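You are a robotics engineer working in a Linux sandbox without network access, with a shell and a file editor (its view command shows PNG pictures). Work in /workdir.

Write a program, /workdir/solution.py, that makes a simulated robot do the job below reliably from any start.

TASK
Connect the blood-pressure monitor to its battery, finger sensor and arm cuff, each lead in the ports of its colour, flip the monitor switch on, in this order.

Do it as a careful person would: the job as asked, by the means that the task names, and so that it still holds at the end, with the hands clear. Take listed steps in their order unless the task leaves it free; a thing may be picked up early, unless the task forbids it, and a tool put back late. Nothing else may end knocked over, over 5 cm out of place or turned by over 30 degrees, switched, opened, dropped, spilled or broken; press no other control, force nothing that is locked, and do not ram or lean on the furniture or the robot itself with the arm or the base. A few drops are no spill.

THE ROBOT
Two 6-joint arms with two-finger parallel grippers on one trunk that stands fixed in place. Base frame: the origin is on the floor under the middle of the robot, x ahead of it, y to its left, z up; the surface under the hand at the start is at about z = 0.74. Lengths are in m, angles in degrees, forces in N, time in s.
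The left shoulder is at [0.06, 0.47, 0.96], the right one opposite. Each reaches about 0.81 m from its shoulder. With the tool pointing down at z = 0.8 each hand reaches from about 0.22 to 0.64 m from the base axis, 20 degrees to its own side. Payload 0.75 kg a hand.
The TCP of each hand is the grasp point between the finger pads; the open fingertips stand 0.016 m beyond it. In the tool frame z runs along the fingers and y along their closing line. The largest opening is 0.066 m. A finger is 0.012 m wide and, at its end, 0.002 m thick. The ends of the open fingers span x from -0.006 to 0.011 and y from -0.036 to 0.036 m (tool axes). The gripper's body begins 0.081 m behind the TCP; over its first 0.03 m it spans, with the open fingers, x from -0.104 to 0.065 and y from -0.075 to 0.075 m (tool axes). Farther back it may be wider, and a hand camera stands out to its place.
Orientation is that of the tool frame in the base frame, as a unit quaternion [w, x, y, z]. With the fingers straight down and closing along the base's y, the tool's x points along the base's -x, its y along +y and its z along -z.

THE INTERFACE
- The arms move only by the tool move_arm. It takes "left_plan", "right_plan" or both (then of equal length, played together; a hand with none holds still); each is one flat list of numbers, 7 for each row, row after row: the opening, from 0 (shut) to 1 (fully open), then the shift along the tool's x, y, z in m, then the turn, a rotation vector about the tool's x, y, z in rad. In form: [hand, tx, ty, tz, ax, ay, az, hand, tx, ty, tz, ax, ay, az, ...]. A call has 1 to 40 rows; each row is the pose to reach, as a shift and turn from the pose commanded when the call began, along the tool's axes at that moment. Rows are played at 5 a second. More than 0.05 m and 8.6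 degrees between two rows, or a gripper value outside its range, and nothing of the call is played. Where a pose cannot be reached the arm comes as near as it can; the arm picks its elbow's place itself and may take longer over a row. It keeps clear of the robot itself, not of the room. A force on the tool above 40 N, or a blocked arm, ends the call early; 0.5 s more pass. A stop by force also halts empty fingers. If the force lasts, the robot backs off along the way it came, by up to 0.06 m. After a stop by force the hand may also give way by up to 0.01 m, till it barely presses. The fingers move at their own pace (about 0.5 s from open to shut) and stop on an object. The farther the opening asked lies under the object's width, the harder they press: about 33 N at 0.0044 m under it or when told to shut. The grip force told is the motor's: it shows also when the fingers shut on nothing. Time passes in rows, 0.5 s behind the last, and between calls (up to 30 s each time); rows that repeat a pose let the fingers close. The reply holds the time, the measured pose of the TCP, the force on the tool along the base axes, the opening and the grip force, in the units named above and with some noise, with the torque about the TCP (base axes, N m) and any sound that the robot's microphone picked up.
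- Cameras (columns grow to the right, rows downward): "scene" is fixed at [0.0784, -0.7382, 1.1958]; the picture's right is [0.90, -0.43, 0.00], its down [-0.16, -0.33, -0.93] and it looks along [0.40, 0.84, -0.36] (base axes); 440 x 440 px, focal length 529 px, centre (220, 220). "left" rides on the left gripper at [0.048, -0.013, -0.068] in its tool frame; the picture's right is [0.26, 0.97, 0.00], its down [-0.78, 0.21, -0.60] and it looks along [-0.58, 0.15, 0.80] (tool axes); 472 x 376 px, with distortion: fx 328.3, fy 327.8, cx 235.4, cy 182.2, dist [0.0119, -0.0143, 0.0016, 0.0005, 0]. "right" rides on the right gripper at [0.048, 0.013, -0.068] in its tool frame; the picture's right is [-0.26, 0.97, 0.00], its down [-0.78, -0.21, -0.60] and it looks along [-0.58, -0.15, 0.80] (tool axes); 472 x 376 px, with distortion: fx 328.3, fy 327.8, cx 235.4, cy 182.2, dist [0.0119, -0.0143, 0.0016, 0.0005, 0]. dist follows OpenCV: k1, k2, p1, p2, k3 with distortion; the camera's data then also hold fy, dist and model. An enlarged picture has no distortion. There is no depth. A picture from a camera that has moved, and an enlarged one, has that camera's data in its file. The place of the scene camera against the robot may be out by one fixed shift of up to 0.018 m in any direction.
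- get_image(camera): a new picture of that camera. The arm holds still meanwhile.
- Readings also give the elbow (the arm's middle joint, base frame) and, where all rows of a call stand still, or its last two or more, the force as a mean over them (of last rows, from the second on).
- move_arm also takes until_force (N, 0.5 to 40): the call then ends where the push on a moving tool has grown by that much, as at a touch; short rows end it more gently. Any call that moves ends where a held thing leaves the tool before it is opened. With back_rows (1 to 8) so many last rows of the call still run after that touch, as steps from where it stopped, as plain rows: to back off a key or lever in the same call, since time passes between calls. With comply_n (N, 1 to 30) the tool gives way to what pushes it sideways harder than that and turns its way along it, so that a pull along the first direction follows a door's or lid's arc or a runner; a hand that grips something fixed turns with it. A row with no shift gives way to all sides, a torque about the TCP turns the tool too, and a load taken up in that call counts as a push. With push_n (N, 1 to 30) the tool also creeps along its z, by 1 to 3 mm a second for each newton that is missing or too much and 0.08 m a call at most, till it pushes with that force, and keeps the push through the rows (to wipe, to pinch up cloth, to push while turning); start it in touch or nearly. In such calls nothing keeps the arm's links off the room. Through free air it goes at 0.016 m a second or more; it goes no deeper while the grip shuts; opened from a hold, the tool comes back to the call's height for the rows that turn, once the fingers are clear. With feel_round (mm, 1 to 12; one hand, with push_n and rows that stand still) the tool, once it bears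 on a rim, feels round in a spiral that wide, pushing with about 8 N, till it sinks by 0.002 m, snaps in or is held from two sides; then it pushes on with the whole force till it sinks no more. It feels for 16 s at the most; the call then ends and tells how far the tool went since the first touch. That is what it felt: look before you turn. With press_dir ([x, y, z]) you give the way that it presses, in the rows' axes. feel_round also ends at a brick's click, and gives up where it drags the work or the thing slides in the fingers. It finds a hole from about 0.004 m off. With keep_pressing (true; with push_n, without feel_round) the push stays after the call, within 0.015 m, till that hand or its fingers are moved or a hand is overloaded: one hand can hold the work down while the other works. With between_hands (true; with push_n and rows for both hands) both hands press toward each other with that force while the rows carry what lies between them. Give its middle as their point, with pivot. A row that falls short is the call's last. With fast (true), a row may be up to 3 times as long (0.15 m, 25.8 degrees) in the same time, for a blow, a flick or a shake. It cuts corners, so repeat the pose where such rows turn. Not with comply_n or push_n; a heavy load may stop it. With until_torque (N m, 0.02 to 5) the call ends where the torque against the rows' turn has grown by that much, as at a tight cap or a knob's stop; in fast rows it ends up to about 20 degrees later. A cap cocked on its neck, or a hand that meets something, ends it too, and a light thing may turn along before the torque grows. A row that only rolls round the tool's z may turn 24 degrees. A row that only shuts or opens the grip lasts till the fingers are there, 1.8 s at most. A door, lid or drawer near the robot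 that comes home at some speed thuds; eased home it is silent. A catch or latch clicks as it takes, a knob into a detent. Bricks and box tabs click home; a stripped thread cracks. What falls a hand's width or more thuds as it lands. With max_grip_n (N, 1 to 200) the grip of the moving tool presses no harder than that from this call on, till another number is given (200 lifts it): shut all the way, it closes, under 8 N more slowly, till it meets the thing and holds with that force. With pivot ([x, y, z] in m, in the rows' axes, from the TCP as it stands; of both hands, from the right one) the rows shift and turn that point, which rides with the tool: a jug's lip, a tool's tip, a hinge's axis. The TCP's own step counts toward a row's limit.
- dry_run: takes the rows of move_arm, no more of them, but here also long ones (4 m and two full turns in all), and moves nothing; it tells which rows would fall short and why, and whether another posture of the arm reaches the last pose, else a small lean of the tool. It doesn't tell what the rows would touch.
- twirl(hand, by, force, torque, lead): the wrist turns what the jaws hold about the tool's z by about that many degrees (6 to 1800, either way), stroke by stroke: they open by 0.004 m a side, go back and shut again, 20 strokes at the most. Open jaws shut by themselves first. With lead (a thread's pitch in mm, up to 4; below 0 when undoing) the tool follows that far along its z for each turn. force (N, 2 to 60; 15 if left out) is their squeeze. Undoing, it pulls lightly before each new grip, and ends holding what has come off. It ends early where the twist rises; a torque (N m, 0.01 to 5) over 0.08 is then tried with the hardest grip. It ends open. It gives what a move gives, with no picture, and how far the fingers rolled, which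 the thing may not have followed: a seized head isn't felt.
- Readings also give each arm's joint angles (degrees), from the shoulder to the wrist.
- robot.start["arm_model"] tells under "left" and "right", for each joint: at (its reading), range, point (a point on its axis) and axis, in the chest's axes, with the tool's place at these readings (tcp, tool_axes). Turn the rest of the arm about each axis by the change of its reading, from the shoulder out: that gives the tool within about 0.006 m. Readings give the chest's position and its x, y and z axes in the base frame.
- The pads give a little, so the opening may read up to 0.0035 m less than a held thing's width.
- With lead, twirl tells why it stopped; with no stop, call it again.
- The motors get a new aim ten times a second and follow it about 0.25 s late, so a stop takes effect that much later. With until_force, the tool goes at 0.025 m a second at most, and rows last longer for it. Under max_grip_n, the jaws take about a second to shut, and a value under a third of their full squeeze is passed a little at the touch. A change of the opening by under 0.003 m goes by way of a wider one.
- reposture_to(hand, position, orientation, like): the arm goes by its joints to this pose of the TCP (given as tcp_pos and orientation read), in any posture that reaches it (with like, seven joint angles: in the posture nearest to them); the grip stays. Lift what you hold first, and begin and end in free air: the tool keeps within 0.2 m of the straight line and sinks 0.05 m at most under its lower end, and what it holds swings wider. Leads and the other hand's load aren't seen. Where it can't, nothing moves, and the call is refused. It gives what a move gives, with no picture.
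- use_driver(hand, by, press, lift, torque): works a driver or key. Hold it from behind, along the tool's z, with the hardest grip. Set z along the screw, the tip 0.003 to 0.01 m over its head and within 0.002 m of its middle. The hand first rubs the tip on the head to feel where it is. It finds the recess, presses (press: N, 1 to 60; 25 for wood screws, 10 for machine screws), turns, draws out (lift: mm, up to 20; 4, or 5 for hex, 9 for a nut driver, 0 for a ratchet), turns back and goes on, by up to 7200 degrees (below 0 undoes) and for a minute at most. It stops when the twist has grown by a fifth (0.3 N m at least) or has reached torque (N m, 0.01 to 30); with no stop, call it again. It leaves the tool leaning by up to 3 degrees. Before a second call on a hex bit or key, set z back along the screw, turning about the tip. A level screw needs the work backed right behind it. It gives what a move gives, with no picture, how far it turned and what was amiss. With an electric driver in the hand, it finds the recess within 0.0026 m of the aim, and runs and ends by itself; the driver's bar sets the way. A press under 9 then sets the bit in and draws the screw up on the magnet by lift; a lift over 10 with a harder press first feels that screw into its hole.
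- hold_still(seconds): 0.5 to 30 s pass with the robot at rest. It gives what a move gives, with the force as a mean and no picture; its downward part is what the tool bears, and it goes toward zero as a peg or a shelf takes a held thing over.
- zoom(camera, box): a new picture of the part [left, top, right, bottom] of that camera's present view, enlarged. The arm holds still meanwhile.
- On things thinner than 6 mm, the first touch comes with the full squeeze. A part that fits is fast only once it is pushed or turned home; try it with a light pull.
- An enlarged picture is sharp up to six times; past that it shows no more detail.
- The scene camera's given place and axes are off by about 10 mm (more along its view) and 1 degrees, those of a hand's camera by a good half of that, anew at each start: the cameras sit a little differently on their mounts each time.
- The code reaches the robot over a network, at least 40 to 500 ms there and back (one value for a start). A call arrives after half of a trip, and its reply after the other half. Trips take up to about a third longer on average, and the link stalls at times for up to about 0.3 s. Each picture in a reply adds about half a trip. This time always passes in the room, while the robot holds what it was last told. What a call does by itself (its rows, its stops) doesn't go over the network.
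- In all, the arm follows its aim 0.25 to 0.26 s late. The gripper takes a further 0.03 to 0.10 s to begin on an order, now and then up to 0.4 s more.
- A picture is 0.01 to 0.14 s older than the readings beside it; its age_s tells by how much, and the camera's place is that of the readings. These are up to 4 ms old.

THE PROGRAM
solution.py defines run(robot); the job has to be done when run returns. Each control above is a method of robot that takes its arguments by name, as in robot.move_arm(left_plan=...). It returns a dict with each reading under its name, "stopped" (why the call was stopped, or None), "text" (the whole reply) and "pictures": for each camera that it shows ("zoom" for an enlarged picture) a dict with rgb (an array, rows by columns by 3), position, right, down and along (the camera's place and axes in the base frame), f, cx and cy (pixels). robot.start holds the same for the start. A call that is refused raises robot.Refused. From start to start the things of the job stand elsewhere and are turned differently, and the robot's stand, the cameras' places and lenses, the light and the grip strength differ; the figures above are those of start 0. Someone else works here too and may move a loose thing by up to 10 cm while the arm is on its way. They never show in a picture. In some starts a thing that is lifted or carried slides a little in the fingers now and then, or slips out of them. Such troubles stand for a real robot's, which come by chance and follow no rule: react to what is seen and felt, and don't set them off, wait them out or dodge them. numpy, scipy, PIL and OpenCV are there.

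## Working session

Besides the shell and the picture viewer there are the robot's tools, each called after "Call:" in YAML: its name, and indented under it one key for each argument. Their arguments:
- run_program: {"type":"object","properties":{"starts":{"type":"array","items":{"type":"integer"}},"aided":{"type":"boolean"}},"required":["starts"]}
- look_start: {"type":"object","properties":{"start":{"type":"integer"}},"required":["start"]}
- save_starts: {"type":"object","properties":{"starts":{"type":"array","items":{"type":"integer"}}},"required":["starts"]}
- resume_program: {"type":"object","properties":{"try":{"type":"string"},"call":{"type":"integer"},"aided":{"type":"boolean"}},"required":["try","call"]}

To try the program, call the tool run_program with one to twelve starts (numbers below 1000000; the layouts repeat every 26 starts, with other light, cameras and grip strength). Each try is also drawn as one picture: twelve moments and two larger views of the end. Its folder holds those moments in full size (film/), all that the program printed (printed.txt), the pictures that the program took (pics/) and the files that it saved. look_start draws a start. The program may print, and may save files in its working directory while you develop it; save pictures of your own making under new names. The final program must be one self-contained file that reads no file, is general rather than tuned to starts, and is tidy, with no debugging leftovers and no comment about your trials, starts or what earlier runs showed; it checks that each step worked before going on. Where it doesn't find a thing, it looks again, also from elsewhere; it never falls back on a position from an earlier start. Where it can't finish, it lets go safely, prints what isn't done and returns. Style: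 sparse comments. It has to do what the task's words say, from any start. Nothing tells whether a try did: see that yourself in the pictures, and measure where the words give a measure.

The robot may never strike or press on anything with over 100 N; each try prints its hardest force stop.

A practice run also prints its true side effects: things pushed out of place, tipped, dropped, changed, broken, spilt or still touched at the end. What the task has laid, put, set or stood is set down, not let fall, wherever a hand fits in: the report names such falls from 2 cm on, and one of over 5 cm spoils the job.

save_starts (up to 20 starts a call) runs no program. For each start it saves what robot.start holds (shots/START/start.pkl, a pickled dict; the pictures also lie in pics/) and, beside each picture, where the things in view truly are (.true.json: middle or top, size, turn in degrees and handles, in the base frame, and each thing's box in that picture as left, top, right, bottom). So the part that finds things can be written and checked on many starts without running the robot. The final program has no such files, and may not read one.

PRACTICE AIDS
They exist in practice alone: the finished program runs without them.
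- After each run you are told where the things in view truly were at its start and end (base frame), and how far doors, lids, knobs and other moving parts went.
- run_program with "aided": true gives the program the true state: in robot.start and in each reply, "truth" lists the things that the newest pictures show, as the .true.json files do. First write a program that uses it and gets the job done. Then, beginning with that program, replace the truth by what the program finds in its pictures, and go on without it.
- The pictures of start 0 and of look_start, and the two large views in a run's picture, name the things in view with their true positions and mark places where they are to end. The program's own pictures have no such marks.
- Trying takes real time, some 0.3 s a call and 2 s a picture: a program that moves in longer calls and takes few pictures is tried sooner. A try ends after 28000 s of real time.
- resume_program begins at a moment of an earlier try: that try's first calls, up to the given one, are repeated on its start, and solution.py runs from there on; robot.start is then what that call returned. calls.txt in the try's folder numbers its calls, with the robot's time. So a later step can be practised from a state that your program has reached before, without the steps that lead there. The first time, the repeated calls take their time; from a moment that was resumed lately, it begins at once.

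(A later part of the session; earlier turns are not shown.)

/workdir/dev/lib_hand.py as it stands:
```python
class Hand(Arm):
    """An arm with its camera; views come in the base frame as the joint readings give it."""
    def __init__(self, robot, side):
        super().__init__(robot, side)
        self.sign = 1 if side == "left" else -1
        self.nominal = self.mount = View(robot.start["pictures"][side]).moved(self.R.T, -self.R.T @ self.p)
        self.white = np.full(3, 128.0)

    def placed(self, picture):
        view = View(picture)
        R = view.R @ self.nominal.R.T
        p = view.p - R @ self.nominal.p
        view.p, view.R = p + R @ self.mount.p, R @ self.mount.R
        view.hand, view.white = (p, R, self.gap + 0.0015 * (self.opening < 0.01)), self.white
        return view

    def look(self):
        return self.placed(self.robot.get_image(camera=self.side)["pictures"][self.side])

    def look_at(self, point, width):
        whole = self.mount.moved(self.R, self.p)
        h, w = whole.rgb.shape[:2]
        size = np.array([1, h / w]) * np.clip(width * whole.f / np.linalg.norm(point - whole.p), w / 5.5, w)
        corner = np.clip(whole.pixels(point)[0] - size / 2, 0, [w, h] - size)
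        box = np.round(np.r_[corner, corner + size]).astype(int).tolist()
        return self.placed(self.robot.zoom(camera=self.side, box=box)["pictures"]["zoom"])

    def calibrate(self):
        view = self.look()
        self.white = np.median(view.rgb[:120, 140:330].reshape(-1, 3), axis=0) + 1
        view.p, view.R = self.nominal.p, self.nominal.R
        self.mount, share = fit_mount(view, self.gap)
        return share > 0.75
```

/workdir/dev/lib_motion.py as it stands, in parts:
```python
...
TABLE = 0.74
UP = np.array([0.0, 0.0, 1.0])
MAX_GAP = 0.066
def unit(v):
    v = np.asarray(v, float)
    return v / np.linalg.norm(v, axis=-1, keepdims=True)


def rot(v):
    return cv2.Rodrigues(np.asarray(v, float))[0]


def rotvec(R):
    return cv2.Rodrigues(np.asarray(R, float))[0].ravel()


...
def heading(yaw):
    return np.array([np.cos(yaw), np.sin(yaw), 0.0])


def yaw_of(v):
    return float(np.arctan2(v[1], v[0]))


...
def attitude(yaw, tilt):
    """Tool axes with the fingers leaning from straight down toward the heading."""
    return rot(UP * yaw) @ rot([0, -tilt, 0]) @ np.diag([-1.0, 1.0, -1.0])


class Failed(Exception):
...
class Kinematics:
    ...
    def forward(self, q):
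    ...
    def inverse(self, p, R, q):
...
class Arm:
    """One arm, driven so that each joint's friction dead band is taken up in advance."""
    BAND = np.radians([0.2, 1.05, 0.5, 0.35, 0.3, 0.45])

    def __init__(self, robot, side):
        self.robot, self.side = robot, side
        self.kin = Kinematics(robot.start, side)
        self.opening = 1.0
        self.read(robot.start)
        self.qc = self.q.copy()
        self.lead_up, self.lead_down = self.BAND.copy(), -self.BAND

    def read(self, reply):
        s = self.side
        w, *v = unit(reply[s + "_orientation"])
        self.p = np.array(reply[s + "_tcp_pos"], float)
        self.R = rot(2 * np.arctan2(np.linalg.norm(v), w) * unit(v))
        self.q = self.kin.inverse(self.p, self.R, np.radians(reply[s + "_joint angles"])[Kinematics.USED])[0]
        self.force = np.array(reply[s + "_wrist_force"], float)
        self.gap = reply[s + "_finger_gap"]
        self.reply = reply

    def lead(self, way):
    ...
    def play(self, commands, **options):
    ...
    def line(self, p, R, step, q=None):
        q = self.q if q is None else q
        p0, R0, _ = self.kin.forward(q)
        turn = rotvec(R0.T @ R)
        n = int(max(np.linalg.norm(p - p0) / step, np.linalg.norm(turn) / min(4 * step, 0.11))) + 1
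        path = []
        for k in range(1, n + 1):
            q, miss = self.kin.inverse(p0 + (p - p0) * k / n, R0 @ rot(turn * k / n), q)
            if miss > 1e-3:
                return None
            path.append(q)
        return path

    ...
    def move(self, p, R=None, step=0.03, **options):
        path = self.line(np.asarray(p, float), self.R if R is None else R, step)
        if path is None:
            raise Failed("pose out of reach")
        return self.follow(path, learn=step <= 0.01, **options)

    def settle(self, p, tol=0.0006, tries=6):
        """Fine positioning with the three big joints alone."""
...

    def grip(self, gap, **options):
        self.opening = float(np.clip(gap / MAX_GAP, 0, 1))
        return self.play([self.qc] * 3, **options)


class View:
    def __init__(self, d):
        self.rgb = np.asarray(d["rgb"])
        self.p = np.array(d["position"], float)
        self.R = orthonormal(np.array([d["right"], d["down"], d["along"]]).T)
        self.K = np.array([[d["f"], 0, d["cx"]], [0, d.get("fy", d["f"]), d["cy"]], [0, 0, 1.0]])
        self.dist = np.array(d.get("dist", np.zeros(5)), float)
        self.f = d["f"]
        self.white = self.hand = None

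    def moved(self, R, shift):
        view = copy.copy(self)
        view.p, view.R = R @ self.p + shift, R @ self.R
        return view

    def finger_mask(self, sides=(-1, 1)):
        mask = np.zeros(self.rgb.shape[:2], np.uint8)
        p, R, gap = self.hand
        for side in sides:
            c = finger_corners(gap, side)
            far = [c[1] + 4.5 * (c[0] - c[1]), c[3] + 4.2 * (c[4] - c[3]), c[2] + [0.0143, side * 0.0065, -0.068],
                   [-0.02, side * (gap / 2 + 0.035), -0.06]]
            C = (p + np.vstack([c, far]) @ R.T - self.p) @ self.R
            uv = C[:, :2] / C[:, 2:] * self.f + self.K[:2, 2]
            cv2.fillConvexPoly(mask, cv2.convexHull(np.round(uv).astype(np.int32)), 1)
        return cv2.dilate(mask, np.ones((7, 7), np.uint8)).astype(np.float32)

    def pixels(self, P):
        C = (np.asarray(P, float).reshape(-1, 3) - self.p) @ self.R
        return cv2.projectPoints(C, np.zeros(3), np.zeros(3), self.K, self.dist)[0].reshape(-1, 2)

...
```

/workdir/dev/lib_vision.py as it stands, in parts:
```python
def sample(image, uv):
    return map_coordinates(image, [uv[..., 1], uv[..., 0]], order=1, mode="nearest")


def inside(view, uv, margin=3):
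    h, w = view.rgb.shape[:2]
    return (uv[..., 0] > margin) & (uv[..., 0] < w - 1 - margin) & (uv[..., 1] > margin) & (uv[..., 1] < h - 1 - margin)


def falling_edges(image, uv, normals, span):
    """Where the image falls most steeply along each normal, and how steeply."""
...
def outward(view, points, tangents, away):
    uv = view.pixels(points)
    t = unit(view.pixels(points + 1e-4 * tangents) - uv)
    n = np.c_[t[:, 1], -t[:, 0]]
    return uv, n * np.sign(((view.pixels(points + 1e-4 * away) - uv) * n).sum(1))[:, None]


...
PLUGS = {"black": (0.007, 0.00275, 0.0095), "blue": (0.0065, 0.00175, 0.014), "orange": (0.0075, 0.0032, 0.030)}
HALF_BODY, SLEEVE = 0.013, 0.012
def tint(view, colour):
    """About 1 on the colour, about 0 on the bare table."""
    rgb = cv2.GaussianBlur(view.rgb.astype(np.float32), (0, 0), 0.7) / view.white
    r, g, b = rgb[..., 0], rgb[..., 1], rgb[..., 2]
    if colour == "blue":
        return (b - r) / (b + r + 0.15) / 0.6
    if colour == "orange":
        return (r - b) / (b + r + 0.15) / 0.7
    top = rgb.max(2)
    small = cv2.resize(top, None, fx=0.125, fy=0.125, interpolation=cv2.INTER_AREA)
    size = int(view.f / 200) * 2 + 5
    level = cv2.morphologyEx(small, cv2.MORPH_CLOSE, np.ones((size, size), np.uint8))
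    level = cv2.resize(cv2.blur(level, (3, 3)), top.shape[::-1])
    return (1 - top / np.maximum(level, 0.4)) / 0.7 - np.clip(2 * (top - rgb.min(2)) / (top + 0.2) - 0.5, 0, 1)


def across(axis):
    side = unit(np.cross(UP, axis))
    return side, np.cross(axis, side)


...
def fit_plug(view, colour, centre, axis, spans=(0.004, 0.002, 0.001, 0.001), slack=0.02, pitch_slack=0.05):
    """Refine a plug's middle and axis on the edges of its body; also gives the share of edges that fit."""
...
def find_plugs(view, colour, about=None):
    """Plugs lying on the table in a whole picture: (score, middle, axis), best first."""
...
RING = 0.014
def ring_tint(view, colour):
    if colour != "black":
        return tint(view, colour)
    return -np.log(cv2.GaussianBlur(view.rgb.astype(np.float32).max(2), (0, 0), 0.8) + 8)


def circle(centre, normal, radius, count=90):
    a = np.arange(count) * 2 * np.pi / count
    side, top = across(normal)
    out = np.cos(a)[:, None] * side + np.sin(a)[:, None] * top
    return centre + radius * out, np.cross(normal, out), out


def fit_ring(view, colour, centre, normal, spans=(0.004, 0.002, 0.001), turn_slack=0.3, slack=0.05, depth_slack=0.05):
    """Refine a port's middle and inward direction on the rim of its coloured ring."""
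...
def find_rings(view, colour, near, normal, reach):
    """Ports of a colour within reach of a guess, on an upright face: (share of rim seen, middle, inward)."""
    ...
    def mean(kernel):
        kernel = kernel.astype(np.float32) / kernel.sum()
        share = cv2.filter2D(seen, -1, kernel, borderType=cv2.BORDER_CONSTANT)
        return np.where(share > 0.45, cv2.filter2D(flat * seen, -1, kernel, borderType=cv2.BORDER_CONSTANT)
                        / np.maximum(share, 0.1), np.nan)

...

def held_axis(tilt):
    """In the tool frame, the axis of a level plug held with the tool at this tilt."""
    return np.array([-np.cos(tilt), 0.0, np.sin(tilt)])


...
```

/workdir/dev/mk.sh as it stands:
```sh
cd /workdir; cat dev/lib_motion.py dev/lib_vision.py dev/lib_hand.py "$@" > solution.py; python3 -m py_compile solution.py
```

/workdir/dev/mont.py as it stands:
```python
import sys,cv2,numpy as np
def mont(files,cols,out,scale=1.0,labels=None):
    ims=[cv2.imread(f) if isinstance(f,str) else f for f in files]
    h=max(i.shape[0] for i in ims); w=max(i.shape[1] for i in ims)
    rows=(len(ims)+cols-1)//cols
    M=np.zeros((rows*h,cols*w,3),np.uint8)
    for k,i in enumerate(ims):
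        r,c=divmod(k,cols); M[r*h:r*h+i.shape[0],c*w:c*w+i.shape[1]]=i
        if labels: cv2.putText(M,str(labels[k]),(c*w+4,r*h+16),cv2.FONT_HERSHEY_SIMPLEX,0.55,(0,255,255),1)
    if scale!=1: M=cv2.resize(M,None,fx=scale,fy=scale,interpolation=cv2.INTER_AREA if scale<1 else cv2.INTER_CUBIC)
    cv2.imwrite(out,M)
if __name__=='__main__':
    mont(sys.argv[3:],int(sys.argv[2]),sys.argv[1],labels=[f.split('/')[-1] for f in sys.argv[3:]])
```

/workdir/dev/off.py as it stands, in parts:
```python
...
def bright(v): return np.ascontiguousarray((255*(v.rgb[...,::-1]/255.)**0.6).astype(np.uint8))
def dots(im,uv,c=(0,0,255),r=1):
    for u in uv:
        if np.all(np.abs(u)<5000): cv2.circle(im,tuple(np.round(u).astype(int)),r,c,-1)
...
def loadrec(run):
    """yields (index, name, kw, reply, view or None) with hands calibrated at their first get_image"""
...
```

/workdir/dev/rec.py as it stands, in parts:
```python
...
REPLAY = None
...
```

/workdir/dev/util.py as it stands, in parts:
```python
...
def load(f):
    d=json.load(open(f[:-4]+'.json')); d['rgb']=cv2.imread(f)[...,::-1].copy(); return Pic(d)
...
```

```bash
cd /workdir/dev
python3 - <<'EOF'
s=open('lib_motion.py').read()
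s=s.replace('''    BAND = np.radians([0.2, 1.05, 0.5, 0.35, 0.3, 0.45])
''','''    BAND = np.radians([0.2, 1.05, 0.5, 0.35, 0.3, 0.45])
    STIFFNESS = np.array([165.0, 265.0, 300.0, 70.0, 150.0, 20.0])
''')
s=s.replace('''            if miss > 1e-3:
                return None
''','''            if miss > 1e-3 or abs(q[4]) < 0.06:
                return None
''')
s=s.replace('''    def grip(self, gap, **options):''','''    def lean(self, p, R, force):
        """Step to a pose and bear on with a force, which the soft joints would otherwise deflect."""
        q = self.kin.inverse(p, R, self.q)[0]
        qc = q + self.lead(np.clip((q - self.q) / np.radians(0.03), -1, 1))
        qc += self.kin.forward(q)[2][:3].T @ force / self.STIFFNESS
        return self.play([(self.qc + qc) / 2, qc])

    def relax(self):
        return self.play([(self.qc + self.q + self.lead(0)) / 2, self.q + self.lead(0)])

    def reposture(self, q):
        p, R, _ = self.kin.forward(q)
        turn = rotvec(R)
        half = np.linalg.norm(turn) / 2
        self.read(self.robot.reposture_to(hand=self.side, position=p.tolist(), like=np.degrees(np.insert(q, 2, 0)).tolist(),
                                          orientation=[np.cos(half), *(np.sin(half) * unit(turn))]))
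        self.qc = self.kin.inverse(p, R, self.q)[0]

    def grip(self, gap, **options):''')
s=s.replace('''        self.reply = reply
''','''        self.heard = " ".join(line for line in reply["text"].split("\\n") if line.startswith("heard"))
''')
s=s.replace("self.white = self.hand = None","self.white = self.hand = self.load = None")
s=s.replace('''        return cv2.dilate(mask, np.ones((7, 7)''','''        if self.load is not None:
            cv2.fillConvexPoly(mask, cv2.convexHull(np.round(self.pixels(self.load)).astype(np.int32)), 1)
        return cv2.dilate(mask, np.ones((7, 7)''')
open('lib_motion.py','w').write(s)

s=open('lib_vision.py').read()
s=s[:s.index('def held_axis')]+'''def seek_ring(view, colour, centre, normal, reach):
    """The place on the face, near a guess, where the visible part of a ring fits best."""
    image, hidden = ring_tint(view, colour), view.finger_mask()
    r = np.arange(-reach, reach + 1e-4, 0.0007)
    shifts = np.stack(np.meshgrid(r, r), -1).reshape(-1, 2) @ np.array(across(normal))
    within, beyond = (view.pixels(circle(centre, normal, RING + d, 48)[0] + shifts[:, None]).reshape(len(shifts), -1, 2)
                      for d in (-0.0008, 0.0008))
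    seen = inside(view, beyond) & (sample(hidden, beyond) < 0.5) & (sample(hidden, within) < 0.5)
    step = np.tanh((sample(image, within) - sample(image, beyond)) / 0.3)
    return centre + shifts[((step * seen).sum(1) / (seen.sum(1) + 8)).argmax()]


def held_axis(tilt):
    """In the tool frame, the axis of a level plug held with the tool at this tilt."""
    return np.array([-np.cos(tilt), 0.0, np.sin(tilt)])


def rims(colour, centres, axis):
    """Points round the rear and the front rim of a held plug's body, and their outward directions."""
    a = np.arange(48) * 2 * np.pi / 48
    side = np.array([0.0, 1.0, 0.0])
    out = np.tile(np.cos(a)[:, None] * side + np.sin(a)[:, None] * np.cross(axis, side), (2, 1))
    end = np.repeat([-1, 1], len(a))
    return centres[..., None, :] + (HALF_BODY - 0.0005) * end[:, None] * axis + PLUGS[colour][0] * out, out


def fit_held(view, colour, centre, tilt, reach, swing):
    """A plug between the fingers, in the tool frame: its middle, its tilt and the share of each edge that fits."""
    p, R, _ = view.hand
    hue, shade, hidden = ring_tint(view, colour), ring_tint(view, "black"), view.finger_mask()
    view = view.moved(R.T, -R.T @ p)
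    rear = np.arange(96) < 48

    def project(P):
        C = (P - view.p) @ view.R
        return C[..., :2] / C[..., 2:] * view.f + view.K[:2, 2]

    def edges_of(points, out):
        facing, uv = (unit(view.p - points) * out).sum(-1), project(points)
        free = sample(hidden, uv) < 0.5
        kinds = [rear & (facing < 0) & (free | (colour != "black")), rear & (facing > 0.1), ~rear & (facing > 0.02) & free]
        return np.array(kinds) & inside(view, uv)

    sight, best = unit((centre - view.p) * [1, 0, 1]), -np.inf
    a, b = (g.ravel() for g in np.meshgrid(np.arange(-reach, reach + 1e-4, 0.002), np.arange(-reach, reach + 1e-4, 0.0005)))
    centres = centre + a[:, None] * sight + b[:, None] * np.cross(sight, [0, 1, 0])
    for t in np.arange(tilt - swing, min(tilt + swing, 0.96) + 1e-3, 0.025):
        points, out = rims(colour, centres, held_axis(t))
        kinds, within, beyond = edges_of(points, out), project(points - 0.0005 * out), project(points + 0.0005 * out)
        steps = [np.tanh((sample(image, within) - sample(image, beyond)) / 0.2) for image in (hue, shade)]
        score = sum((k * steps[i % 2]).sum(1) / (k.sum(1) + 4) for i, k in enumerate(kinds)) - 15 * np.hypot(a, b)
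        if score.max() > best:
            best, x = score.max(), np.r_[centres[score.argmax()], t]
    x0, scale = x, view.f / np.linalg.norm(centre - view.p)
    for span in (0.001, 0.0006):
        points, out = rims(colour, x[:3], held_axis(x[3]))
        kinds = edges_of(points, out)
        uv, normals = outward(view, points, np.cross(held_axis(x[3]), out), out)
        (edges, steep), (inner, inner_steep) = (falling_edges(image, uv, normals, span * scale) for image in (hue, shade))
        edges[kinds[1]], steep[kinds[1]] = inner[kinds[1]], inner_steep[kinds[1]]
        ok = kinds.any(0) & (steep > 0.008)

        def misfit(x):
            off = ((project(rims(colour, x[:3], held_axis(x[3]))[0]) - edges) * normals).sum(1) * ok
            return np.r_[off / (0.0001 * scale), (x - x0) / [0.002, 0.0005, 0.002, 0.03]]

        fit = least_squares(misfit, x, loss="cauchy", x_scale=[1e-3] * 3 + [0.05], max_nfev=20)
        x = fit.x
    good = ok & (np.abs(fit.fun[:len(ok)]) < 2.5)
    return x[:3], x[3], (kinds & good).sum(1) / np.maximum(kinds.sum(1), 6)
'''
s=s.replace("rgb = cv2.GaussianBlur(view.rgb.astype(np.float32), (0, 0), 0.7) / view.white","rgb = cv2.GaussianBlur(view.rgb.astype(np.float32), (0, 0), 0.7) / view.white")
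open('lib_vision.py','w').write(s)

s=open('lib_hand.py').read()
s=s.replace('''        self.white = np.full(3, 128.0)
''','''        self.white = np.full(3, 128.0)
        self.high = self.kin.inverse([0.28, 0.27 * self.sign, 0.96], attitude(0, 0), self.q)[0]
        self.low = self.kin.inverse([0.28, 0.27 * self.sign, 0.85], attitude(-0.7 * self.sign, 0.95),
                                    np.r_[self.high[0], 0.7, 1.6, 0, -0.6, 0])[0]

    def rise(self, y=None):
        """Take up the lookout, fingers down."""
        if self.q[4] < 0:
            self.move(*self.kin.forward(self.low)[:2])
            self.reposture(self.high)
        p, R, _ = self.kin.forward(self.high)
        p[1] = p[1] if y is None else y
        if np.linalg.norm(p - self.p) > 0.02 or self.opening < 1:
            self.opening = 1.0
            self.move(p, R)

    def stoop(self):
        """Take up the posture for work near the table, with the wrist bent upward."""
        if self.q[4] > 0:
            self.rise()
            self.reposture(self.low)

    def reaches(self, p, R):
        path = self.line(p, R, 0.03, self.low)
        return path is not None and path[-1][1] < 1.13 and path[-1][2] > 0.9
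''')
open('lib_hand.py','w').write(s)
EOF
cat > main.py <<'EOF'


TILT = np.radians(45)
LEADS = {"black": "battery", "blue": "finger sensor", "orange": "arm cuff"}
LOOKOUTS = (0.27, 0.09, -0.09, -0.27)


def facing(axis, tilt=TILT):
    """Tool axes for a plug that points along the axis."""
    return rot(UP * yaw_of(axis)) @ rot([0, -np.arcsin(axis[2]), 0]) @ attitude(0, tilt)


def level(axis):
    return heading(yaw_of(axis))


def grasp_point(colour, centre, axis):
    return centre - 0.0045 * axis + (0.018 - PLUGS[colour][0]) * across(axis)[1]


class Port:
    def __init__(self, colour, centre, axis):
        self.colour, self.centre, self.axis, self.taken = colour, centre, axis, False

    def measure(self, hand):
        """Close looks with the open hand."""
        for back, up in ((0.10, 0.06), (0.065, 0.055)):
            axis = level(self.axis)
            hand.move(self.centre - back * axis + up * UP, facing(axis))
            found = find_rings(hand.look(), self.colour, self.centre, axis, 0.05)
            if not found:
                raise Failed("port not seen")
            centre = min(found, key=lambda f: np.linalg.norm(f[1] - self.centre))[1]
            self.centre, self.axis, share = fit_ring(hand.look_at(centre, 0.06), self.colour, centre, axis)
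            note('port', self.centre * 1e3, self.axis * 57.3, round(share, 2))  #D
        if share < 0.6:
            raise Failed("port not clear")

    def track(self, view, reach, depth_slack):
        guess = seek_ring(view, self.colour, self.centre, self.axis, reach)
        centre, _, share = fit_ring(view, self.colour, guess, self.axis, (0.002, 0.001, 0.001), 0.002, 0.01, depth_slack)
        note('track', (centre - self.centre) * 1e3, round(share, 2))  #D
        if share < 0.15 or abs((centre - self.centre) @ self.axis) > 0.012:
            raise Failed("port lost from sight")
        self.centre = centre


class Plug:
    """A plug in a hand; its middle and tilt are in the tool frame."""

    def __init__(self, hand, colour, centre, axis):
        self.hand, self.colour = hand, colour
        self.radius, _, self.pin = PLUGS[colour]
        self.rest = hand.p[2]
        self.centre, axis = hand.R.T @ (centre - hand.p) * [1, 0, 1], hand.R.T @ axis
        self.tilt = np.arctan2(axis[2], -axis[0])

    def tip(self):
        return self.centre + (HALF_BODY + self.pin) * held_axis(self.tilt)

    def look(self):
        hand = self.hand
        if not -0.0035 < hand.gap - 2 * self.radius < 0.0005:
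            raise Failed("plug not in the fingers")
        return hand.look_at(hand.p + hand.R @ self.centre + 0.007 * UP, 0.065)

    def track(self, view):
        centre, tilt, shares = fit_held(view, self.colour, self.centre, self.tilt, 0.006, 0.3)
        note('held', centre * 1e3, round(np.degrees(tilt), 1), (shares * 100).astype(int))  #D
        if shares.min() < 0.3 or abs(tilt - TILT) > 0.17:
            raise Failed("plug slid in the fingers")
        self.centre, self.tilt = centre, tilt

    def hides(self, view):
        p, R, _ = view.hand
        view.load = p + rims(self.colour, self.centre, held_axis(self.tilt))[0] @ R.T
        return view

    def offset(self, port):
        """How deep the pin's tip is in the port, and how far it is off its axis."""
        off = self.hand.p + self.hand.R @ self.tip() - port.centre
        return off @ port.axis, off - (off @ port.axis) * port.axis

    def bring(self, tip, axis, step):
        R = facing(axis, self.tilt)
        if self.hand.move(tip - R @ self.tip(), R, step)["stopped"]:
            raise Failed("stopped on the way")

    def aim(self, port, bias):
        hand = self.hand
        for back in (0.05, 0.02):
            self.bring(port.centre - back * port.axis - 0.02 * UP, port.axis, 0.01)
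            view = self.look()
            self.track(view)
            port.track(self.hides(view), 0.014, 0.002)
        for back in (0.009, 0.005, 0.004, 0.004, 0.004):
            goal = port.centre + bias - back * port.axis
            if back > 0.004:
                self.bring(goal, port.axis, 0.003)
            hand.settle(goal - hand.R @ self.tip(), 0.0006, 3)
            port.track(self.hides(self.look()), 0.005, 0.00002)
            note('aim', self.offset(port)[0] * 1e3 // .1 / 10, self.offset(port)[1] * 1e3)  #D
            if back < 0.006 and np.linalg.norm(self.offset(port)[1] - bias) < 0.0008:
                break

    def push(self, port, bias):
        """Feed the pin in, then press along its axis till it snaps home."""
        hand, axis, R = self.hand, port.axis, self.hand.R
        depth, aside = self.offset(port)
        lead, force = 0.002, 0.0
        for _ in range(45):
            steer = bias - aside if depth < 0.001 and not force else 0
            reply = hand.lean(hand.p + lead * axis + steer, R, force * axis)
            before, (depth, aside) = depth, self.offset(port)
            note('  push', round(force), round(lead * 1e3, 1), round(depth * 1e3, 1), aside * 1e3, hand.force, hand.heard, 'STOP' if reply['stopped'] else '')  #D
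            if "snap" in hand.heard:
                return True
            lag = lead - (depth - before)
            if force or lag > 0.0022:
                force += 4 * (depth - before < 0.001)
                lead = np.clip(depth - before + 0.0005, 0.001, 0.003)
            else:
                lead = max(lag, 0) + 0.002
            if reply["stopped"] or force > (12 if depth < 0.003 else 28) or depth > self.pin + 0.008:
                break
        return False

    def put_down(self):
        hand = self.hand
        hand.move([*hand.p[:2], self.rest - 0.002], step=0.005)
        release(hand)


def release(hand):
    hand.relax()
    hand.grip(0.028)
    hand.move(hand.p - 0.025 * level(hand.R[:, 2]) + 0.04 * UP, step=0.01)


def pick(hand, colour, centre, axis, side):
    hand.opening = 0.045 / MAX_GAP
    hand.move(centre - 0.07 * level(axis) + 0.06 * UP, facing(level(axis)))
    found = [f for f in find_plugs(hand.look(), colour, yaw_of(axis))
             if np.linalg.norm(f[1] - centre) < 0.10 and f[1][2] < TABLE + 0.03][:2]
    note('plugs', *[(round(f[0], 2), (f[1] * 1e3).astype(int).tolist(), int(np.degrees(yaw_of(f[2])))) for f in found])  #D
    if not found:
        raise Failed("plug not seen")
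    _, centre, axis = max(found, key=lambda f: side * f[1][1] if side else -np.linalg.norm(f[1] - centre))
    centre, axis, share = fit_plug(hand.look_at(centre, 0.06), colour, centre, axis)
    for back, up, gap in ((0.025, 0.025, 0.04), (0, 0.015, 0.03), (0, 0, 0.03)):
        hand.opening = gap / MAX_GAP
        goal = grasp_point(colour, centre, axis) - back * axis + up * UP
        hand.move(goal, facing(axis if up < 0.02 else level(axis)), 0.01 if up else 0.004)
        hand.settle(goal, 0.001, 2 * (up < 0.02))
        centre, axis, share = fit_plug(hand.look_at(centre, 0.06), colour, centre, axis)
        note('plug', hand.R.T @ (centre - hand.p) * 1e3, hand.R.T @ axis * 57.3, round(share, 2))  #D
        if share < 0.35:
            raise Failed("plug not clear")
    plug = Plug(hand, colour, centre, axis)
    note('lying', plug.centre * 1e3, round(np.degrees(plug.tilt), 1))  #D
    hand.grip(0)
    return plug


class Job:
    def __init__(self, robot):
        self.robot = robot
        self.hands = [Hand(robot, "left"), Hand(robot, "right")]
        self.ports = {}

    def lookout(self, y):
        hand, other = self.hands if y > 0 else self.hands[::-1]
        other.rise()
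        hand.rise(y)
        return hand.look()

    def survey(self):
        for hand in self.hands[::-1]:
            hand.rise()
        for hand in self.hands:
            hand.calibrate()
        views = [self.lookout(y) for y in LOOKOUTS]
        self.near = {}
        for colour in LEADS:
            rings = sorted((f for y, view in zip(LOOKOUTS, views)
                            for f in find_rings(view, colour, np.array([0.52, y, TABLE + 0.045]), heading(0), 0.12)),
                           key=lambda f: -f[0])
            note(colour, *[(round(f[0], 2), (f[1] * 1e3).astype(int).tolist()) for f in rings])  #D
            ports = []
            for _, centre, axis in rings:
                if all(abs(centre[1] - p.centre[1]) > 0.06 for p in ports):
                    ports.append(Port(colour, centre, level(axis)))
            self.ports[colour] = sorted(ports[:2], key=lambda p: -p.centre[1])
            plugs = max((find_plugs(view, colour)[:2] for view in views), key=lambda found: sum(f[0] for f in found))
            self.near[colour] = np.mean([f[1][1] for f in plugs]) if plugs else 0.0

    def loose_plugs(self, colour, count):
        found = []
        for y in [np.clip(self.near[colour], -0.27, 0.27), *LOOKOUTS]:
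            found = [f[1:] for f in find_plugs(self.lookout(y), colour) if f[1][2] < TABLE + 0.035 and f[1][0] < 0.53][:count]
            note('loose', round(y, 2), *[((c * 1e3).astype(int).tolist(), int(np.degrees(yaw_of(a)))) for c, a in found])  #D
            if len(found) == count:
                return sorted(((np.r_[c[:2], TABLE + 0.007], level(a)) for c, a in found), key=lambda f: -f[0][1])
        raise Failed(f"{colour} plug not found")

    def connect_end(self, colour):
        ports = [p for p in self.ports[colour] if not p.taken]
        plugs = self.loose_plugs(colour, len(ports))
        k = side = 0
        if len(ports) == 2:
            k = int(np.linalg.norm(ports[1].centre - plugs[1][0]) < np.linalg.norm(ports[0].centre - plugs[0][0]))
            if (ports[k].centre[1] - plugs[1 - k][0][1]) * (1 - 2 * k) < 0.025:
                k = 1 - k
            side = 1 - 2 * k
            self.near[colour] = plugs[1 - k][0][1]
        port, (centre, axis) = ports[k], plugs[k]
        hand, other = self.hands if port.centre[1] > 0.035 else self.hands[::-1]
        if not hand.reaches(grasp_point(colour, centre, axis), facing(axis)):
            raise Failed("plug out of reach")
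        other.rise()
        hand.stoop()
        port.measure(hand)
        back = min(hand.p[0], 0.36)
        hand.move([back, *hand.p[1:]])
        plug = pick(hand, colour, centre, axis, side)
        try:
            plug.track(plug.look())
            hand.move(hand.p + 0.025 * UP, step=0.01)
            if abs(hand.p[1] - port.centre[1]) > 0.08:
                hand.move([min(hand.p[0], 0.37), *hand.p[1:]], step=0.01)
                hand.move([hand.p[0], port.centre[1], hand.p[2]], facing(port.axis), step=0.015)
            for bias in (0.0003, 0.0013, -0.0008):
                plug.aim(port, bias * UP)
                if plug.push(port, bias * UP):
                    port.taken = True
                    release(hand)
                    hand.look()  #D
                    return
                hand.relax()
                hand.move(hand.p - (max(plug.offset(port)[0], 0) + 0.012) * port.axis, step=0.003)
            raise Failed("plug would not go home")
        except Failed:
            plug.put_down()
            raise

    def connect(self, colour):
        for _ in range(3):
            if all(p.taken for p in self.ports[colour]):
                return
            note('==', colour, 'call', len(REC.log))  #D
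            try:
                self.connect_end(colour)
            except Failed as error:
                note('FAILED', error, 'call', len(REC.log))  #D


def run(robot):
    job = Job(robot)
    job.survey()
    for colour in LEADS:
        job.connect(colour)
    job.hands[0].rise()
    job.hands[1].rise()
    hand = job.hands[1]  #D
    for p, t in (([0.46, -0.10, 1.02], 25), ([0.51, -0.065, 0.99], 35)):  #D
        hand.move(p, attitude(0.6, np.radians(t)))  #D
        hand.look(); hand.look_at(np.array([0.575, -0.014, 0.915]), 0.08)  #D
    hand.rise()  #D
    note('taken', [p.taken for c in LEADS for p in job.ports[c]])  #D
EOF
cat >> rec.py <<'EOF'
NOTES = []
def note(*a): NOTES.append(f'{len(REC.log):3d} ' + ' '.join(str(x) for x in a))
_run2 = run
def run(robot):
    try: _run2(robot)
    finally:
        if robot is not None:
            open('notes.txt', 'w').write('\n'.join(NOTES) + '\n')
            print('\n'.join(l for l in NOTES if any(k in l for k in ('FAILED', 'taken', 'snap'))))
EOF
sh mk.sh dev/main.py dev/rec.py
```

```text
(no output)
```

Call:
run_program:
  starts: [17]
  aided: true

```text
start 17: the program ran to its end; ended at 464 s after 374 calls; force stops 1, the hardest at 40 N; side effects: none; picture: runs/012_start17/film.png
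truly, at the start (base frame, m): orange lead middle [0.321, 0.015, 0.743]; orange plug middle [0.462, 0.035, 0.747], turned -94.0 degrees; orange plug middle [0.458, -0.025, 0.747], turned -94.0 degrees; black lead middle [0.262, 0.184, 0.743]; black plug middle [0.388, 0.225, 0.747], turned -85.0 degrees; black plug middle [0.393, 0.166, 0.747], turned -85.0 degrees; blue lead middle [0.32, -0.244, 0.743]; blue plug middle [0.44, -0.183, 0.746], turned -76.0 degrees; blue plug middle [0.454, -0.241, 0.746], turned -76.0 degrees; monitor switch middle [0.552, -0.016, 0.915], turned to -10.0 degrees (shut -10.0, open 10.0); arm cuff middle [0.581, -0.287, 0.854], turned -103.0 degrees; finger sensor middle [0.586, -0.126, 0.798], turned -93.0 degrees; blood-pressure monitor middle [0.588, 0.065, 0.843], turned -94.0 degrees
truly, at the end (base frame, m): orange lead middle [0.313, 0.021, 0.743]; orange plug middle [0.45, 0.078, 0.748], turned -84.0 degrees; orange plug middle [0.456, -0.037, 0.748], turned -96.0 degrees; black lead middle [0.385, 0.165, 0.759]; black plug middle [0.5, 0.239, 0.785], turned -68.0 degrees; black plug middle [0.52, 0.141, 0.784], turned -90.0 degrees; blue lead middle [0.322, -0.091, 0.744]; blue plug middle [0.438, 0.008, 0.746], turned -76.0 degrees; blue plug middle [0.448, -0.237, 0.747], turned -136.0 degrees; monitor switch middle [0.567, -0.019, 0.915], turned to -10.0 degrees (shut -10.0, open 10.0); arm cuff middle [0.581, -0.287, 0.854], turned -103.0 degrees; battery pack middle [0.575, 0.268, 0.808], turned -69.0 degrees; filter cover middle [0.52, 0.48, 0.752], turned 90.0 degrees; finger sensor middle [0.586, -0.126, 0.798], turned -93.0 degrees; blood-pressure monitor middle [0.599, 0.065, 0.843], turned -91.0 degrees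; air duct middle [0.52, 0.58, 0.76], turned -90.0 degrees
truly, parts that move: monitor switch turns from -10 (shut) to 10 (open) degrees: -10 at the start, -10 to -10 on the way, -10 at the end
101   push 8 1.6 11.3 [ 0.3  1.9 -1.2] [-17.8   6.2   8.1] heard: snap 
117 FAILED port not clear call 117
169   push 0 3.6 8.3 [ 0.2  1.1 -0.6] [-20.1  13.3  10.1] heard: snap 
211 FAILED plug slid in the fingers call 211
253 FAILED plug slid in the fingers call 253
323 FAILED port lost from sight call 323
342 FAILED plug not clear call 342
356 FAILED orange plug not found call 356
367 FAILED orange plug not found call 367
374 taken [True, True, False, False, False, False]
```

```bash
cd /workdir; cut -c1-200 runs/012_start17/notes.txt
```

```text
 12 black (1.0, [507, 269, 785]) (1.0, [554, 126, 784]) (1.0, [619, -108, 800]) (0.79, [549, 273, 751]) (0.77, [612, -133, 756]) (0.66, [540, -50, 841]) (0.64, [568, -418, 766]) (0.61, [489, 119, 827]
 12 blue (1.0, [529, -101, 786]) (1.0, [523, 20, 791])
 12 orange (1.0, [544, 48, 780]) (1.0, [531, -253, 789])
 12 == black call 12
 14 loose 0.18 ([403, 158, 747], 0) ([404, 219, 746], 0)
 19 port [490.2 269.  788. ] [56.8 -6.9  2. ] 1.0
 22 port [490.5 270.5 788. ] [56.9 -6.8  1.9] 1.0
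 25 plugs (2.32, [389, 211, 747], 0) (2.15, [372, 157, 751], -6)
 28 plug [-4.  -4.3 41.8] [-41.5  -0.3  39.5] 0.83
 32 plug [11.7  0.8 20.2] [-41.  -0.  40.] 0.74
 36 plug [ 6.4 -0.2 10.9] [-40.5   0.2  40.5] 0.86
 36 lying [ 6.4 -0.  10.9] 45.0
 38 held [7.7 0.  9.7] 41.8 [ 58  56 100]
 41 held [7. 0. 9.] 46.2 [ 80 100  76]
 41 track [-0.1 -5.2 -1.9] 0.43
 43 held [ 6.9 -0.1  7.7] 42.5 [ 61 100  50]
 43 track [0.6 1.4 0.4] 0.66
 48 track [0.5 3.9 0. ] 0.24
 48 aim -9.2 [-0.4 -3.7 -0.1]
 51 track [ 0.1  0.7 -0.2] 0.23
 51 aim -4.8 [-0.1 -0.9  0.5]
 55 track [ 0.   0.1 -0. ] 0.23
 55 aim -4.0 [ 0.1  0.4 -0.1]
 56   push 0 2.0 -2.7 [-0.  -0.3 -0.9] [-8.9  5.2  5.4]  
 57   push 0 2.8 -1.6 [-0.1 -1.2 -1.7] [-11.2   6.1   4.8]  
 58   push 0 3.7 -1.3 [-0.1 -1.5 -2.2] [-9.1 -0.5 -5. ]  
 59   push 4 1.0 -0.9 [-0.3 -2.7 -1.8] [-6.4  1.  10.9]  
 60   push 8 1.0 -0.8 [-0.3 -2.9 -2. ] [-23.9  11.   11.5]  
 61   push 12 1.0 -0.3 [-0.3 -2.9 -2.1] [-29.6  11.6  11. ]  
 65 held [ 7.5 -0.1  8.5] 46.1 [ 71 100  69]
 65 track [-1.1 -6.6 -0.3] 0.46
 67 held [ 5.6  0.3 11. ] 45.3 [ 61 100  53]
 67 track [0.5 2.7 0.4] 0.69
 72 track [0.3 2.6 0. ] 0.24
 72 aim -8.3 [-0.2 -1.5  1.3]
 77 track [ 0.1  0.6 -0.1] 0.26
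 77 aim -4.2 [-0.2 -0.8  2.4]
 81 track [ 0.   0.2 -0. ] 0.23
 81 aim -4.5 [-0.1 -0.3  0.5]
 85 track [-0.6 -0.1 -0.1] 0.33
 85 aim -3.8 [0.1 1.1 1.5]
 89 track [-0.1 -0.4  0.2] 0.24
 89 aim -5.0 [ 0.2  1.4 -0.1]
 90   push 0 2.0 -4.5 [-0.1 -0.8  0.4] [-1.4 -1.9 -9.7]  
 91   push 0 3.6 -0.5 [0.1 1.  1.2] [-10.1   4.7   7.4]  
 92   push 0 2.0 0.5 [ 0.2  1.6 -0.1] [-10.4   5.8   6. ]  
 93   push 0 3.0 2.7 [0.2 1.6 0.2] [-8.9  7.2  5.8]  
 94   push 0 2.8 4.4 [ 0.2  1.2 -0.4] [-10.3   4.4   7.2]  
 95   push 0 3.1 5.7 [ 0.2  1.4 -0.5] [-13.1   5.3   9.1]  
 96   push 0 3.8 7.1 [ 0.2  1.7 -0.8] [-17.2   5.9  10.7]  
 97   push 0 1.9 7.6 [ 0.2  1.4 -0.6] [-11.8   3.1   9.5]  
 98   push 0 3.4 8.3 [ 0.3  1.8 -1.6] [-19.2   7.9  10.5]  
 99   push 4 1.2 8.4 [ 0.3  1.8 -1.4] [-3.2 -3.   8.4]  
100   push 8 1.0 9.5 [ 0.3  2.1 -1.5] [-18.3   6.1   5.7]  
101   push 8 1.6 11.3 [ 0.3  1.9 -1.2] [-17.8   6.2   8.1] heard: snap 
105 == black call 105
109 loose 0.16 ([411, 155, 747], -23)
114 port [561.5 125.3 777.6] [ 44.7 -35.1   7.2] 0.29
117 port [563.  114.1 769.6] [ 42.2 -38.4   5.4] 0.32
117 FAILED port not clear call 117
117 == black call 117
121 loose 0.16 ([410, 155, 747], -23)
126 port [566.2 100.1 767.7] [ 43.2 -36.   11. ] 0.32
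129 port [527.2 137.4 785.9] [ 56.2 -11.    3. ] 1.0
132 plugs (2.47, [397, 150, 746], -24)
135 plug [22.   0.9 51.9] [-39.4  -0.6  41.6] 0.67
139 plug [16.6 -0.8 21.4] [-40.5  -0.3  40.6] 0.64
143 plug [ 6.2 -2.9 10.3] [-40.2   0.9  40.8] 0.93
143 lying [ 6.2 -0.  10.3] 45.4
145 held [ 7.   0.2 10.7] 39.9 [ 41  58 100]
148 held [6.6 0.1 9.7] 44.4 [ 76  93 100]
148 track [ 1.7 -9.6  1.8] 0.3
150 held [6.5 0.1 9.8] 44.4 [ 52 100  85]
150 track [-0.2  3.1  0.4] 0.68
155 track [0.5 2.6 0.1] 0.26
155 aim -8.9 [-0.4 -1.8  0.4]
160 track [ 0.1  0.5 -0. ] 0.24
160 aim -4.5 [-0.3 -0.9  1.4]
162 track [-0.  -0.1 -0.1] 0.24
162 aim -3.8 [0.  0.2 0.5]
163   push 0 2.0 -2.3 [ 0.1  0.6 -0.2] [-11.3   9.    6.6]  
164   push 0 2.5 0.3 [ 0.   0.  -0.3] [-10.5   9.2   8.7]  
165   push 0 2.0 1.4 [ 0.1  0.3 -0.3] [-9.4  8.5  6.2]  
166   push 0 2.9 2.7 [ 0.1  0.6 -0.5] [-16.   12.    8.5]  
167   push 0 3.6 4.6 [ 0.2  0.7 -0.5] [-21.2  14.6  11. ]  
168   push 0 3.8 6.7 [ 0.2  0.9 -0.5] [-19.4  15.5  11.5]  
169   push 0 3.6 8.3 [ 0.2  1.1 -0.6] [-20.1  13.3  10.1] heard: snap 
173 == blue call 173
178 loose -0.19 ([449, -162, 745], 15) ([465, -221, 745], 14)
183 port [507.6 -12.1 788.7] [57.  -6.   1.2] 1.0
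186 port [508.1 -11.5 787.4] [57.  -5.8  1.4] 1.0
189 plugs (2.47, [443, -183, 752], 13) (2.18, [462, -244, 752], 13)
192 plug [-8.5  5.3 42.5] [-43.3  -0.2  37.5] 0.98
196 plug [11.   2.6 20.7] [-41.    0.2  40. ] 0.95
200 plug [ 6.4  0.2 11.5] [-40.4   0.2  40.6] 0.98
200 lying [ 6.4  0.  11.5] 45.1
202 held [8.1 0.1 9.9] 39.8 [ 42  55 100]
207 held [8.2 0.  9.9] 38.1 [19 72 58]
211 FAILED plug slid in the fingers call 211
211 == blue call 211
215 loose -0.22 ([460, -219, 747], -29)
217 loose 0.27
219 loose 0.09
222 loose -0.09 ([464, -222, 735], -30) ([439, 19, 758], 22)
227 port [508.6 -12.5 788.4] [57.  -5.9  1.5] 1.0
230 port [508.2 -12.4 787.1] [57.  -5.8  1.2] 1.0
233 plugs (2.48, [443, -8, 747], 21)
236 plug [ 5.7  1.7 47.1] [-41.5  -0.   39.5] 0.9
238 plug [16.6  0.6 21.2] [-40.6   0.2  40.4] 0.9
242 plug [ 9.8 -2.1 13.3] [-40.   -1.8  41. ] 0.95
242 lying [ 9.8 -0.  13.3] 45.7
244 held [ 6.1 -0.7 17.4] 38.3 [ 65  63 100]
247 held [ 5.  -0.9 20. ] 35.9 [ 53  63 100]
247 track [ 0.1  3.9 -0.3] 0.17
249 held [ 4.4 -1.  21.1] 35.2 [ 57  78 100]
253 FAILED plug slid in the fingers call 253
253 == blue call 253
257 loose -0.22 ([461, -218, 745], -34)
259 loose 0.27
261 loose 0.09
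264 loose -0.09 ([465, -222, 734], -35) ([478, 29, 745], 17)
269 port [508.6 -12.7 788.6] [57.  -5.9  1.5] 1.0
272 port [508.4 -12.8 787. ] [57.  -5.9  1.1] 1.0
275 plugs (2.48, [466, -6, 746], 15)
278 plug [-0.5  4.  46.6] [-41.7   0.1  39.3] 0.95
282 plug [16.8 -0.3 21.4] [-40.2  -0.4  40.8] 0.95
286 plug [ 5.7 -1.2 12.3] [-40.6  -0.2  40.5] 0.98
286 lying [ 5.7 -0.  12.3] 44.9
288 held [ 3.7 -0.8 16.3] 38.5 [50 61 85]
291 held [ 1.3 -1.  20.9] 35.9 [57 68 85]
291 track [-0.4  3.8 -0.1] 0.38
293 held [ 2.4 -1.1 19. ] 36.2 [46 68 52]
293 track [-0.9 -0.2 -1.2] 0.37
298 track [-0.1 -1.1 -0.2] 0.28
298 aim -8.2 [0.2 3.  3.4]
302 track [ 0.   0.1 -0.2] 0.28
302 aim -5.1 [0.  0.5 0.7]
303   push 0 2.0 -4.5 [-0.  -0.9 -2.5] [-11.9 -17.6   5.4]  
304   push 0 3.5 -1.8 [-0.1 -1.1 -2.6] [-13.4 -21.4   3.4]  
305   push 0 2.8 1.3 [-0.1 -0.8  0.6] [ 4.   7.8 -6.3]  
306   push 0 2.0 3.1 [-0.2 -2.3 -1.2] [-13.4 -20.3   2.7]  
307   push 0 2.2 4.4 [-0.5 -5.1 -4. ] [15.  25.8 -8.8]  
308   push 0 2.9 7.0 [-0.5 -6.1 -4.5] [14.9 24.5 -8. ]  
309   push 0 2.3 7.9 [-0.5 -5.3 -4.8] [2.3 8.  3.7]  
310   push 0 3.4 7.9 [-0.5 -5.5 -5.9] [ -9.5 -10.2   5.5]  
311   push 4 1.0 8.2 [-0.5 -6.2 -6.7] [-18.3 -22.1   4.3]  
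312   push 8 1.0 8.4 [-0.5 -6.3 -7. ] [-22.6 -18.1   5.3]  
313   push 12 1.0 8.6 [-0.5 -6.5 -7.1] [-27.9 -22.3   6.5]  
314   push 16 1.0 12.9 [-0.8 -8.6 -6.6] [-18.6  -8.5   4.3]  
315   push 16 3.0 22.2 [ -1.2 -12.9  -5.2] [-24.6 -18.7   3.6]  
319 held [ 1.2 -0.9 21.2] 35.9 [57 63 95]
319 track [17.1 -5.2  1.5] 0.41
323 FAILED port lost from sight call 323
323 == orange call 323
328 loose 0.02 ([461, -51, 739], -10) ([474, 22, 739], -8)
333 port [530.3  50.5 791. ] [56.9 -6.   1.9] 1.0
336 port [531.8  52.9 791.2] [57.  -5.9  1.7] 1.0
339 plugs (2.19, [469, 20, 750], -6) (2.15, [465, -63, 739], -17)
342 plug [-10.3  -0.2  36.9] [-30.6   6.9  48. ] 0.0
342 FAILED plug not clear call 342
342 == orange call 342
347 loose -0.05 ([455, -12, 745], -4)
349 loose 0.27
351 loose 0.09 ([461, 63, 737], 0)
354 loose -0.09 ([453, -12, 750], -4)
356 loose -0.27
356 FAILED orange plug not found call 356
356 == orange call 356
358 loose -0.05 ([454, -12, 746], -4)
360 loose 0.27
362 loose 0.09 ([461, 63, 737], 0)
365 loose -0.09 ([453, -11, 749], -4)
367 loose -0.27
367 FAILED orange plug not found call 367
374 taken [True, True, False, False, False, False]
```

View /workdir/runs/012_start17/film.png

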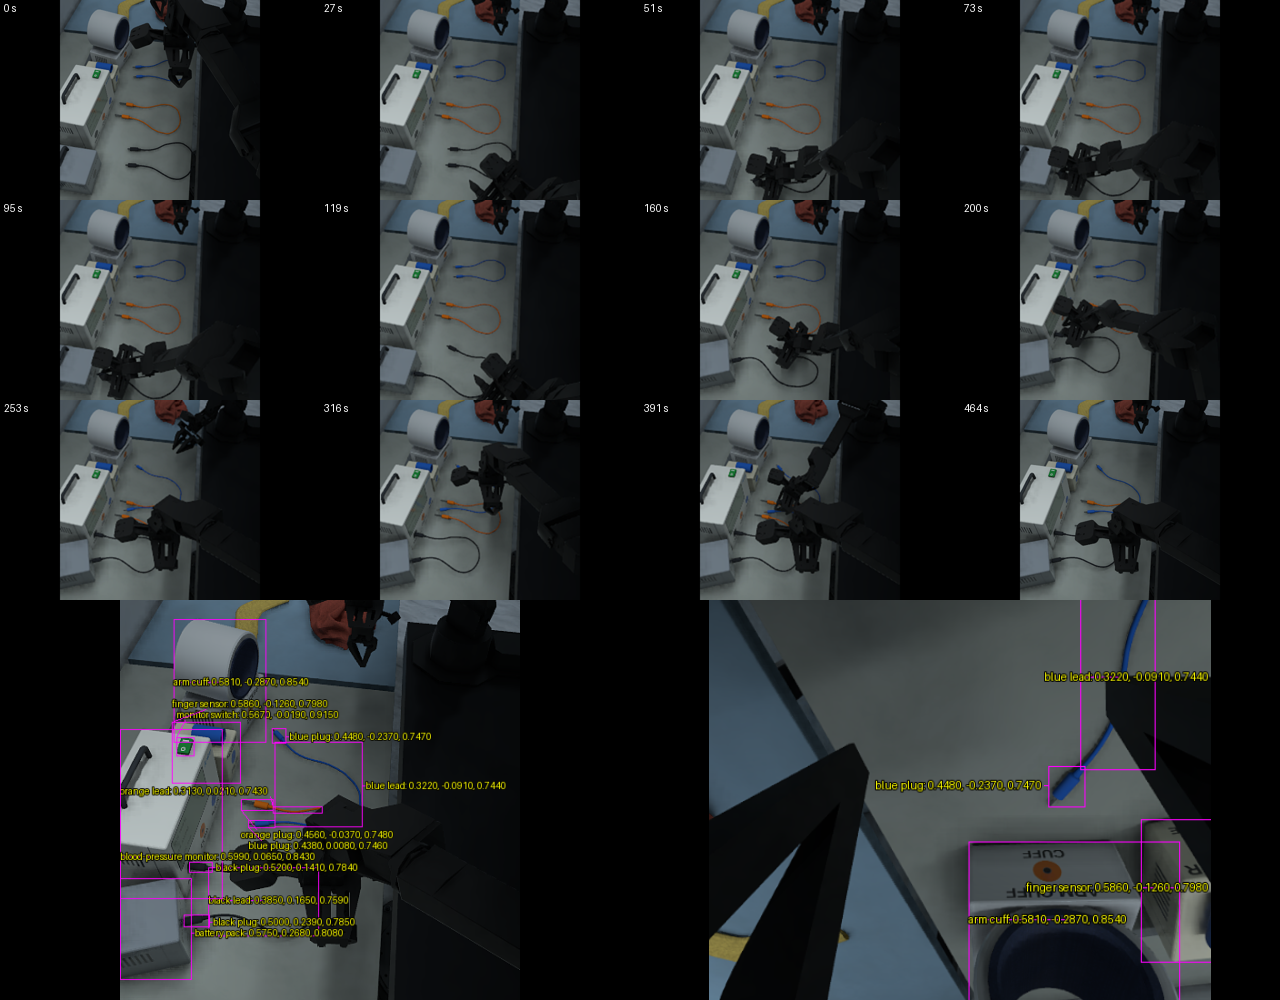

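```bash
cd /workdir/dev; cat > tr.py <<'EOF'
import sys,pickle,glob,numpy as np
old=pickle.load(open(glob.glob(f'/workdir/runs/{sys.argv[1]}*/rec.pkl')[0],'rb')); last={}
for i,(n,kw,r) in enumerate(old['log']):
    if isinstance(r,str): print(i+1,'REFUSED',n,r[:150]); continue
    if r.get('stopped'): print(i+1,'STOP',r['stopped'][:70])
    if not r['pictures']: continue
    for t in r.get('truth',[]):
        if t['name'] in('battery pack','blood-pressure monitor','finger sensor','arm cuff'):
            v=np.r_[np.array(t['centre'][:2])*1e3,t['yaw']+90]
            if t['name'] not in last or np.abs(v-last[t['name']]).max()>1.5: print(i+1,t['name'],v.round()); last[t['name']]=v
EOF
python3 tr.py 012
cat > h2.py <<'EOF'
from off import *
run=sys.argv[1]; sel=eval(sys.argv[2]); Z={i:v for i,n,kw,r,v in loadrec(run) if v}
ims=[]
for i,col in sel:
    v=Z[i]; c,tilt,q=fit_held(v,col,np.array([0.006,0,0.011]),np.radians(45),0.006,0.3); print(i,col,c*1e3,np.degrees(tilt).round(1),q)
    p,R,g=v.hand; w=v.moved(R.T,-R.T@p); P,o=rims(col,c,held_axis(tilt)); im=bright(v); uv=w.pixels(P); m=sample(v.finger_mask(),uv)<0.5
    im=cv2.resize(im,None,fx=1.5,fy=1.5,interpolation=cv2.INTER_CUBIC); uv=uv*1.5+.25
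    dots(im,uv[:48],(0,255,0),1); dots(im,uv[48:],(0,0,255),1); ims.append(im[:420,130:580])
mont(ims,4,'m.png',0.85,labels=[s[0] for s in sel])
EOF
python3 h2.py 012 "[(36,'black'),(38,'black'),(41,'black'),(43,'black'),(200,'blue'),(202,'blue'),(207,'blue'),(291,'blue')]"
```

```text
3 battery pack [558. 282.  -2.]
3 arm cuff [ 581. -287.  -13.]
3 finger sensor [ 586. -126.   -3.]
7 blood-pressure monitor [588.  65.  -4.]
125 battery pack [571. 272.  14.]
127 STOP stopped in row 2 (left hand): the force on the tool passed its limit a
128 blood-pressure monitor [590.  66.  -5.]
128 battery pack [575. 268.  21.]
319 blood-pressure monitor [599.  65.  -1.]
36 black [ 6.54 -0.48 10.34] 45.2 [0.79 0.93 1.  ]
38 black [ 7.78 -0.    9.47] 41.9 [0.58 0.56 1.  ]
41 black [7.02 0.03 9.07] 46.3 [0.81 1.   0.77]
43 black [ 5.73 -0.02  7.89] 39.1 [0.5 1.  0.6]
200 blue [ 5.72 -0.12 14.05] 38.8 [0.38 0.61 1.  ]
202 blue [8.09 0.1  9.8 ] 39.9 [0.46 0.56 1.  ]
207 blue [8.21 0.04 9.98] 38.1 [0.15 0.72 0.53]
291 blue [ 5.85 -0.22 13.02] 38.4 [0.31 0.61 0.95]
```

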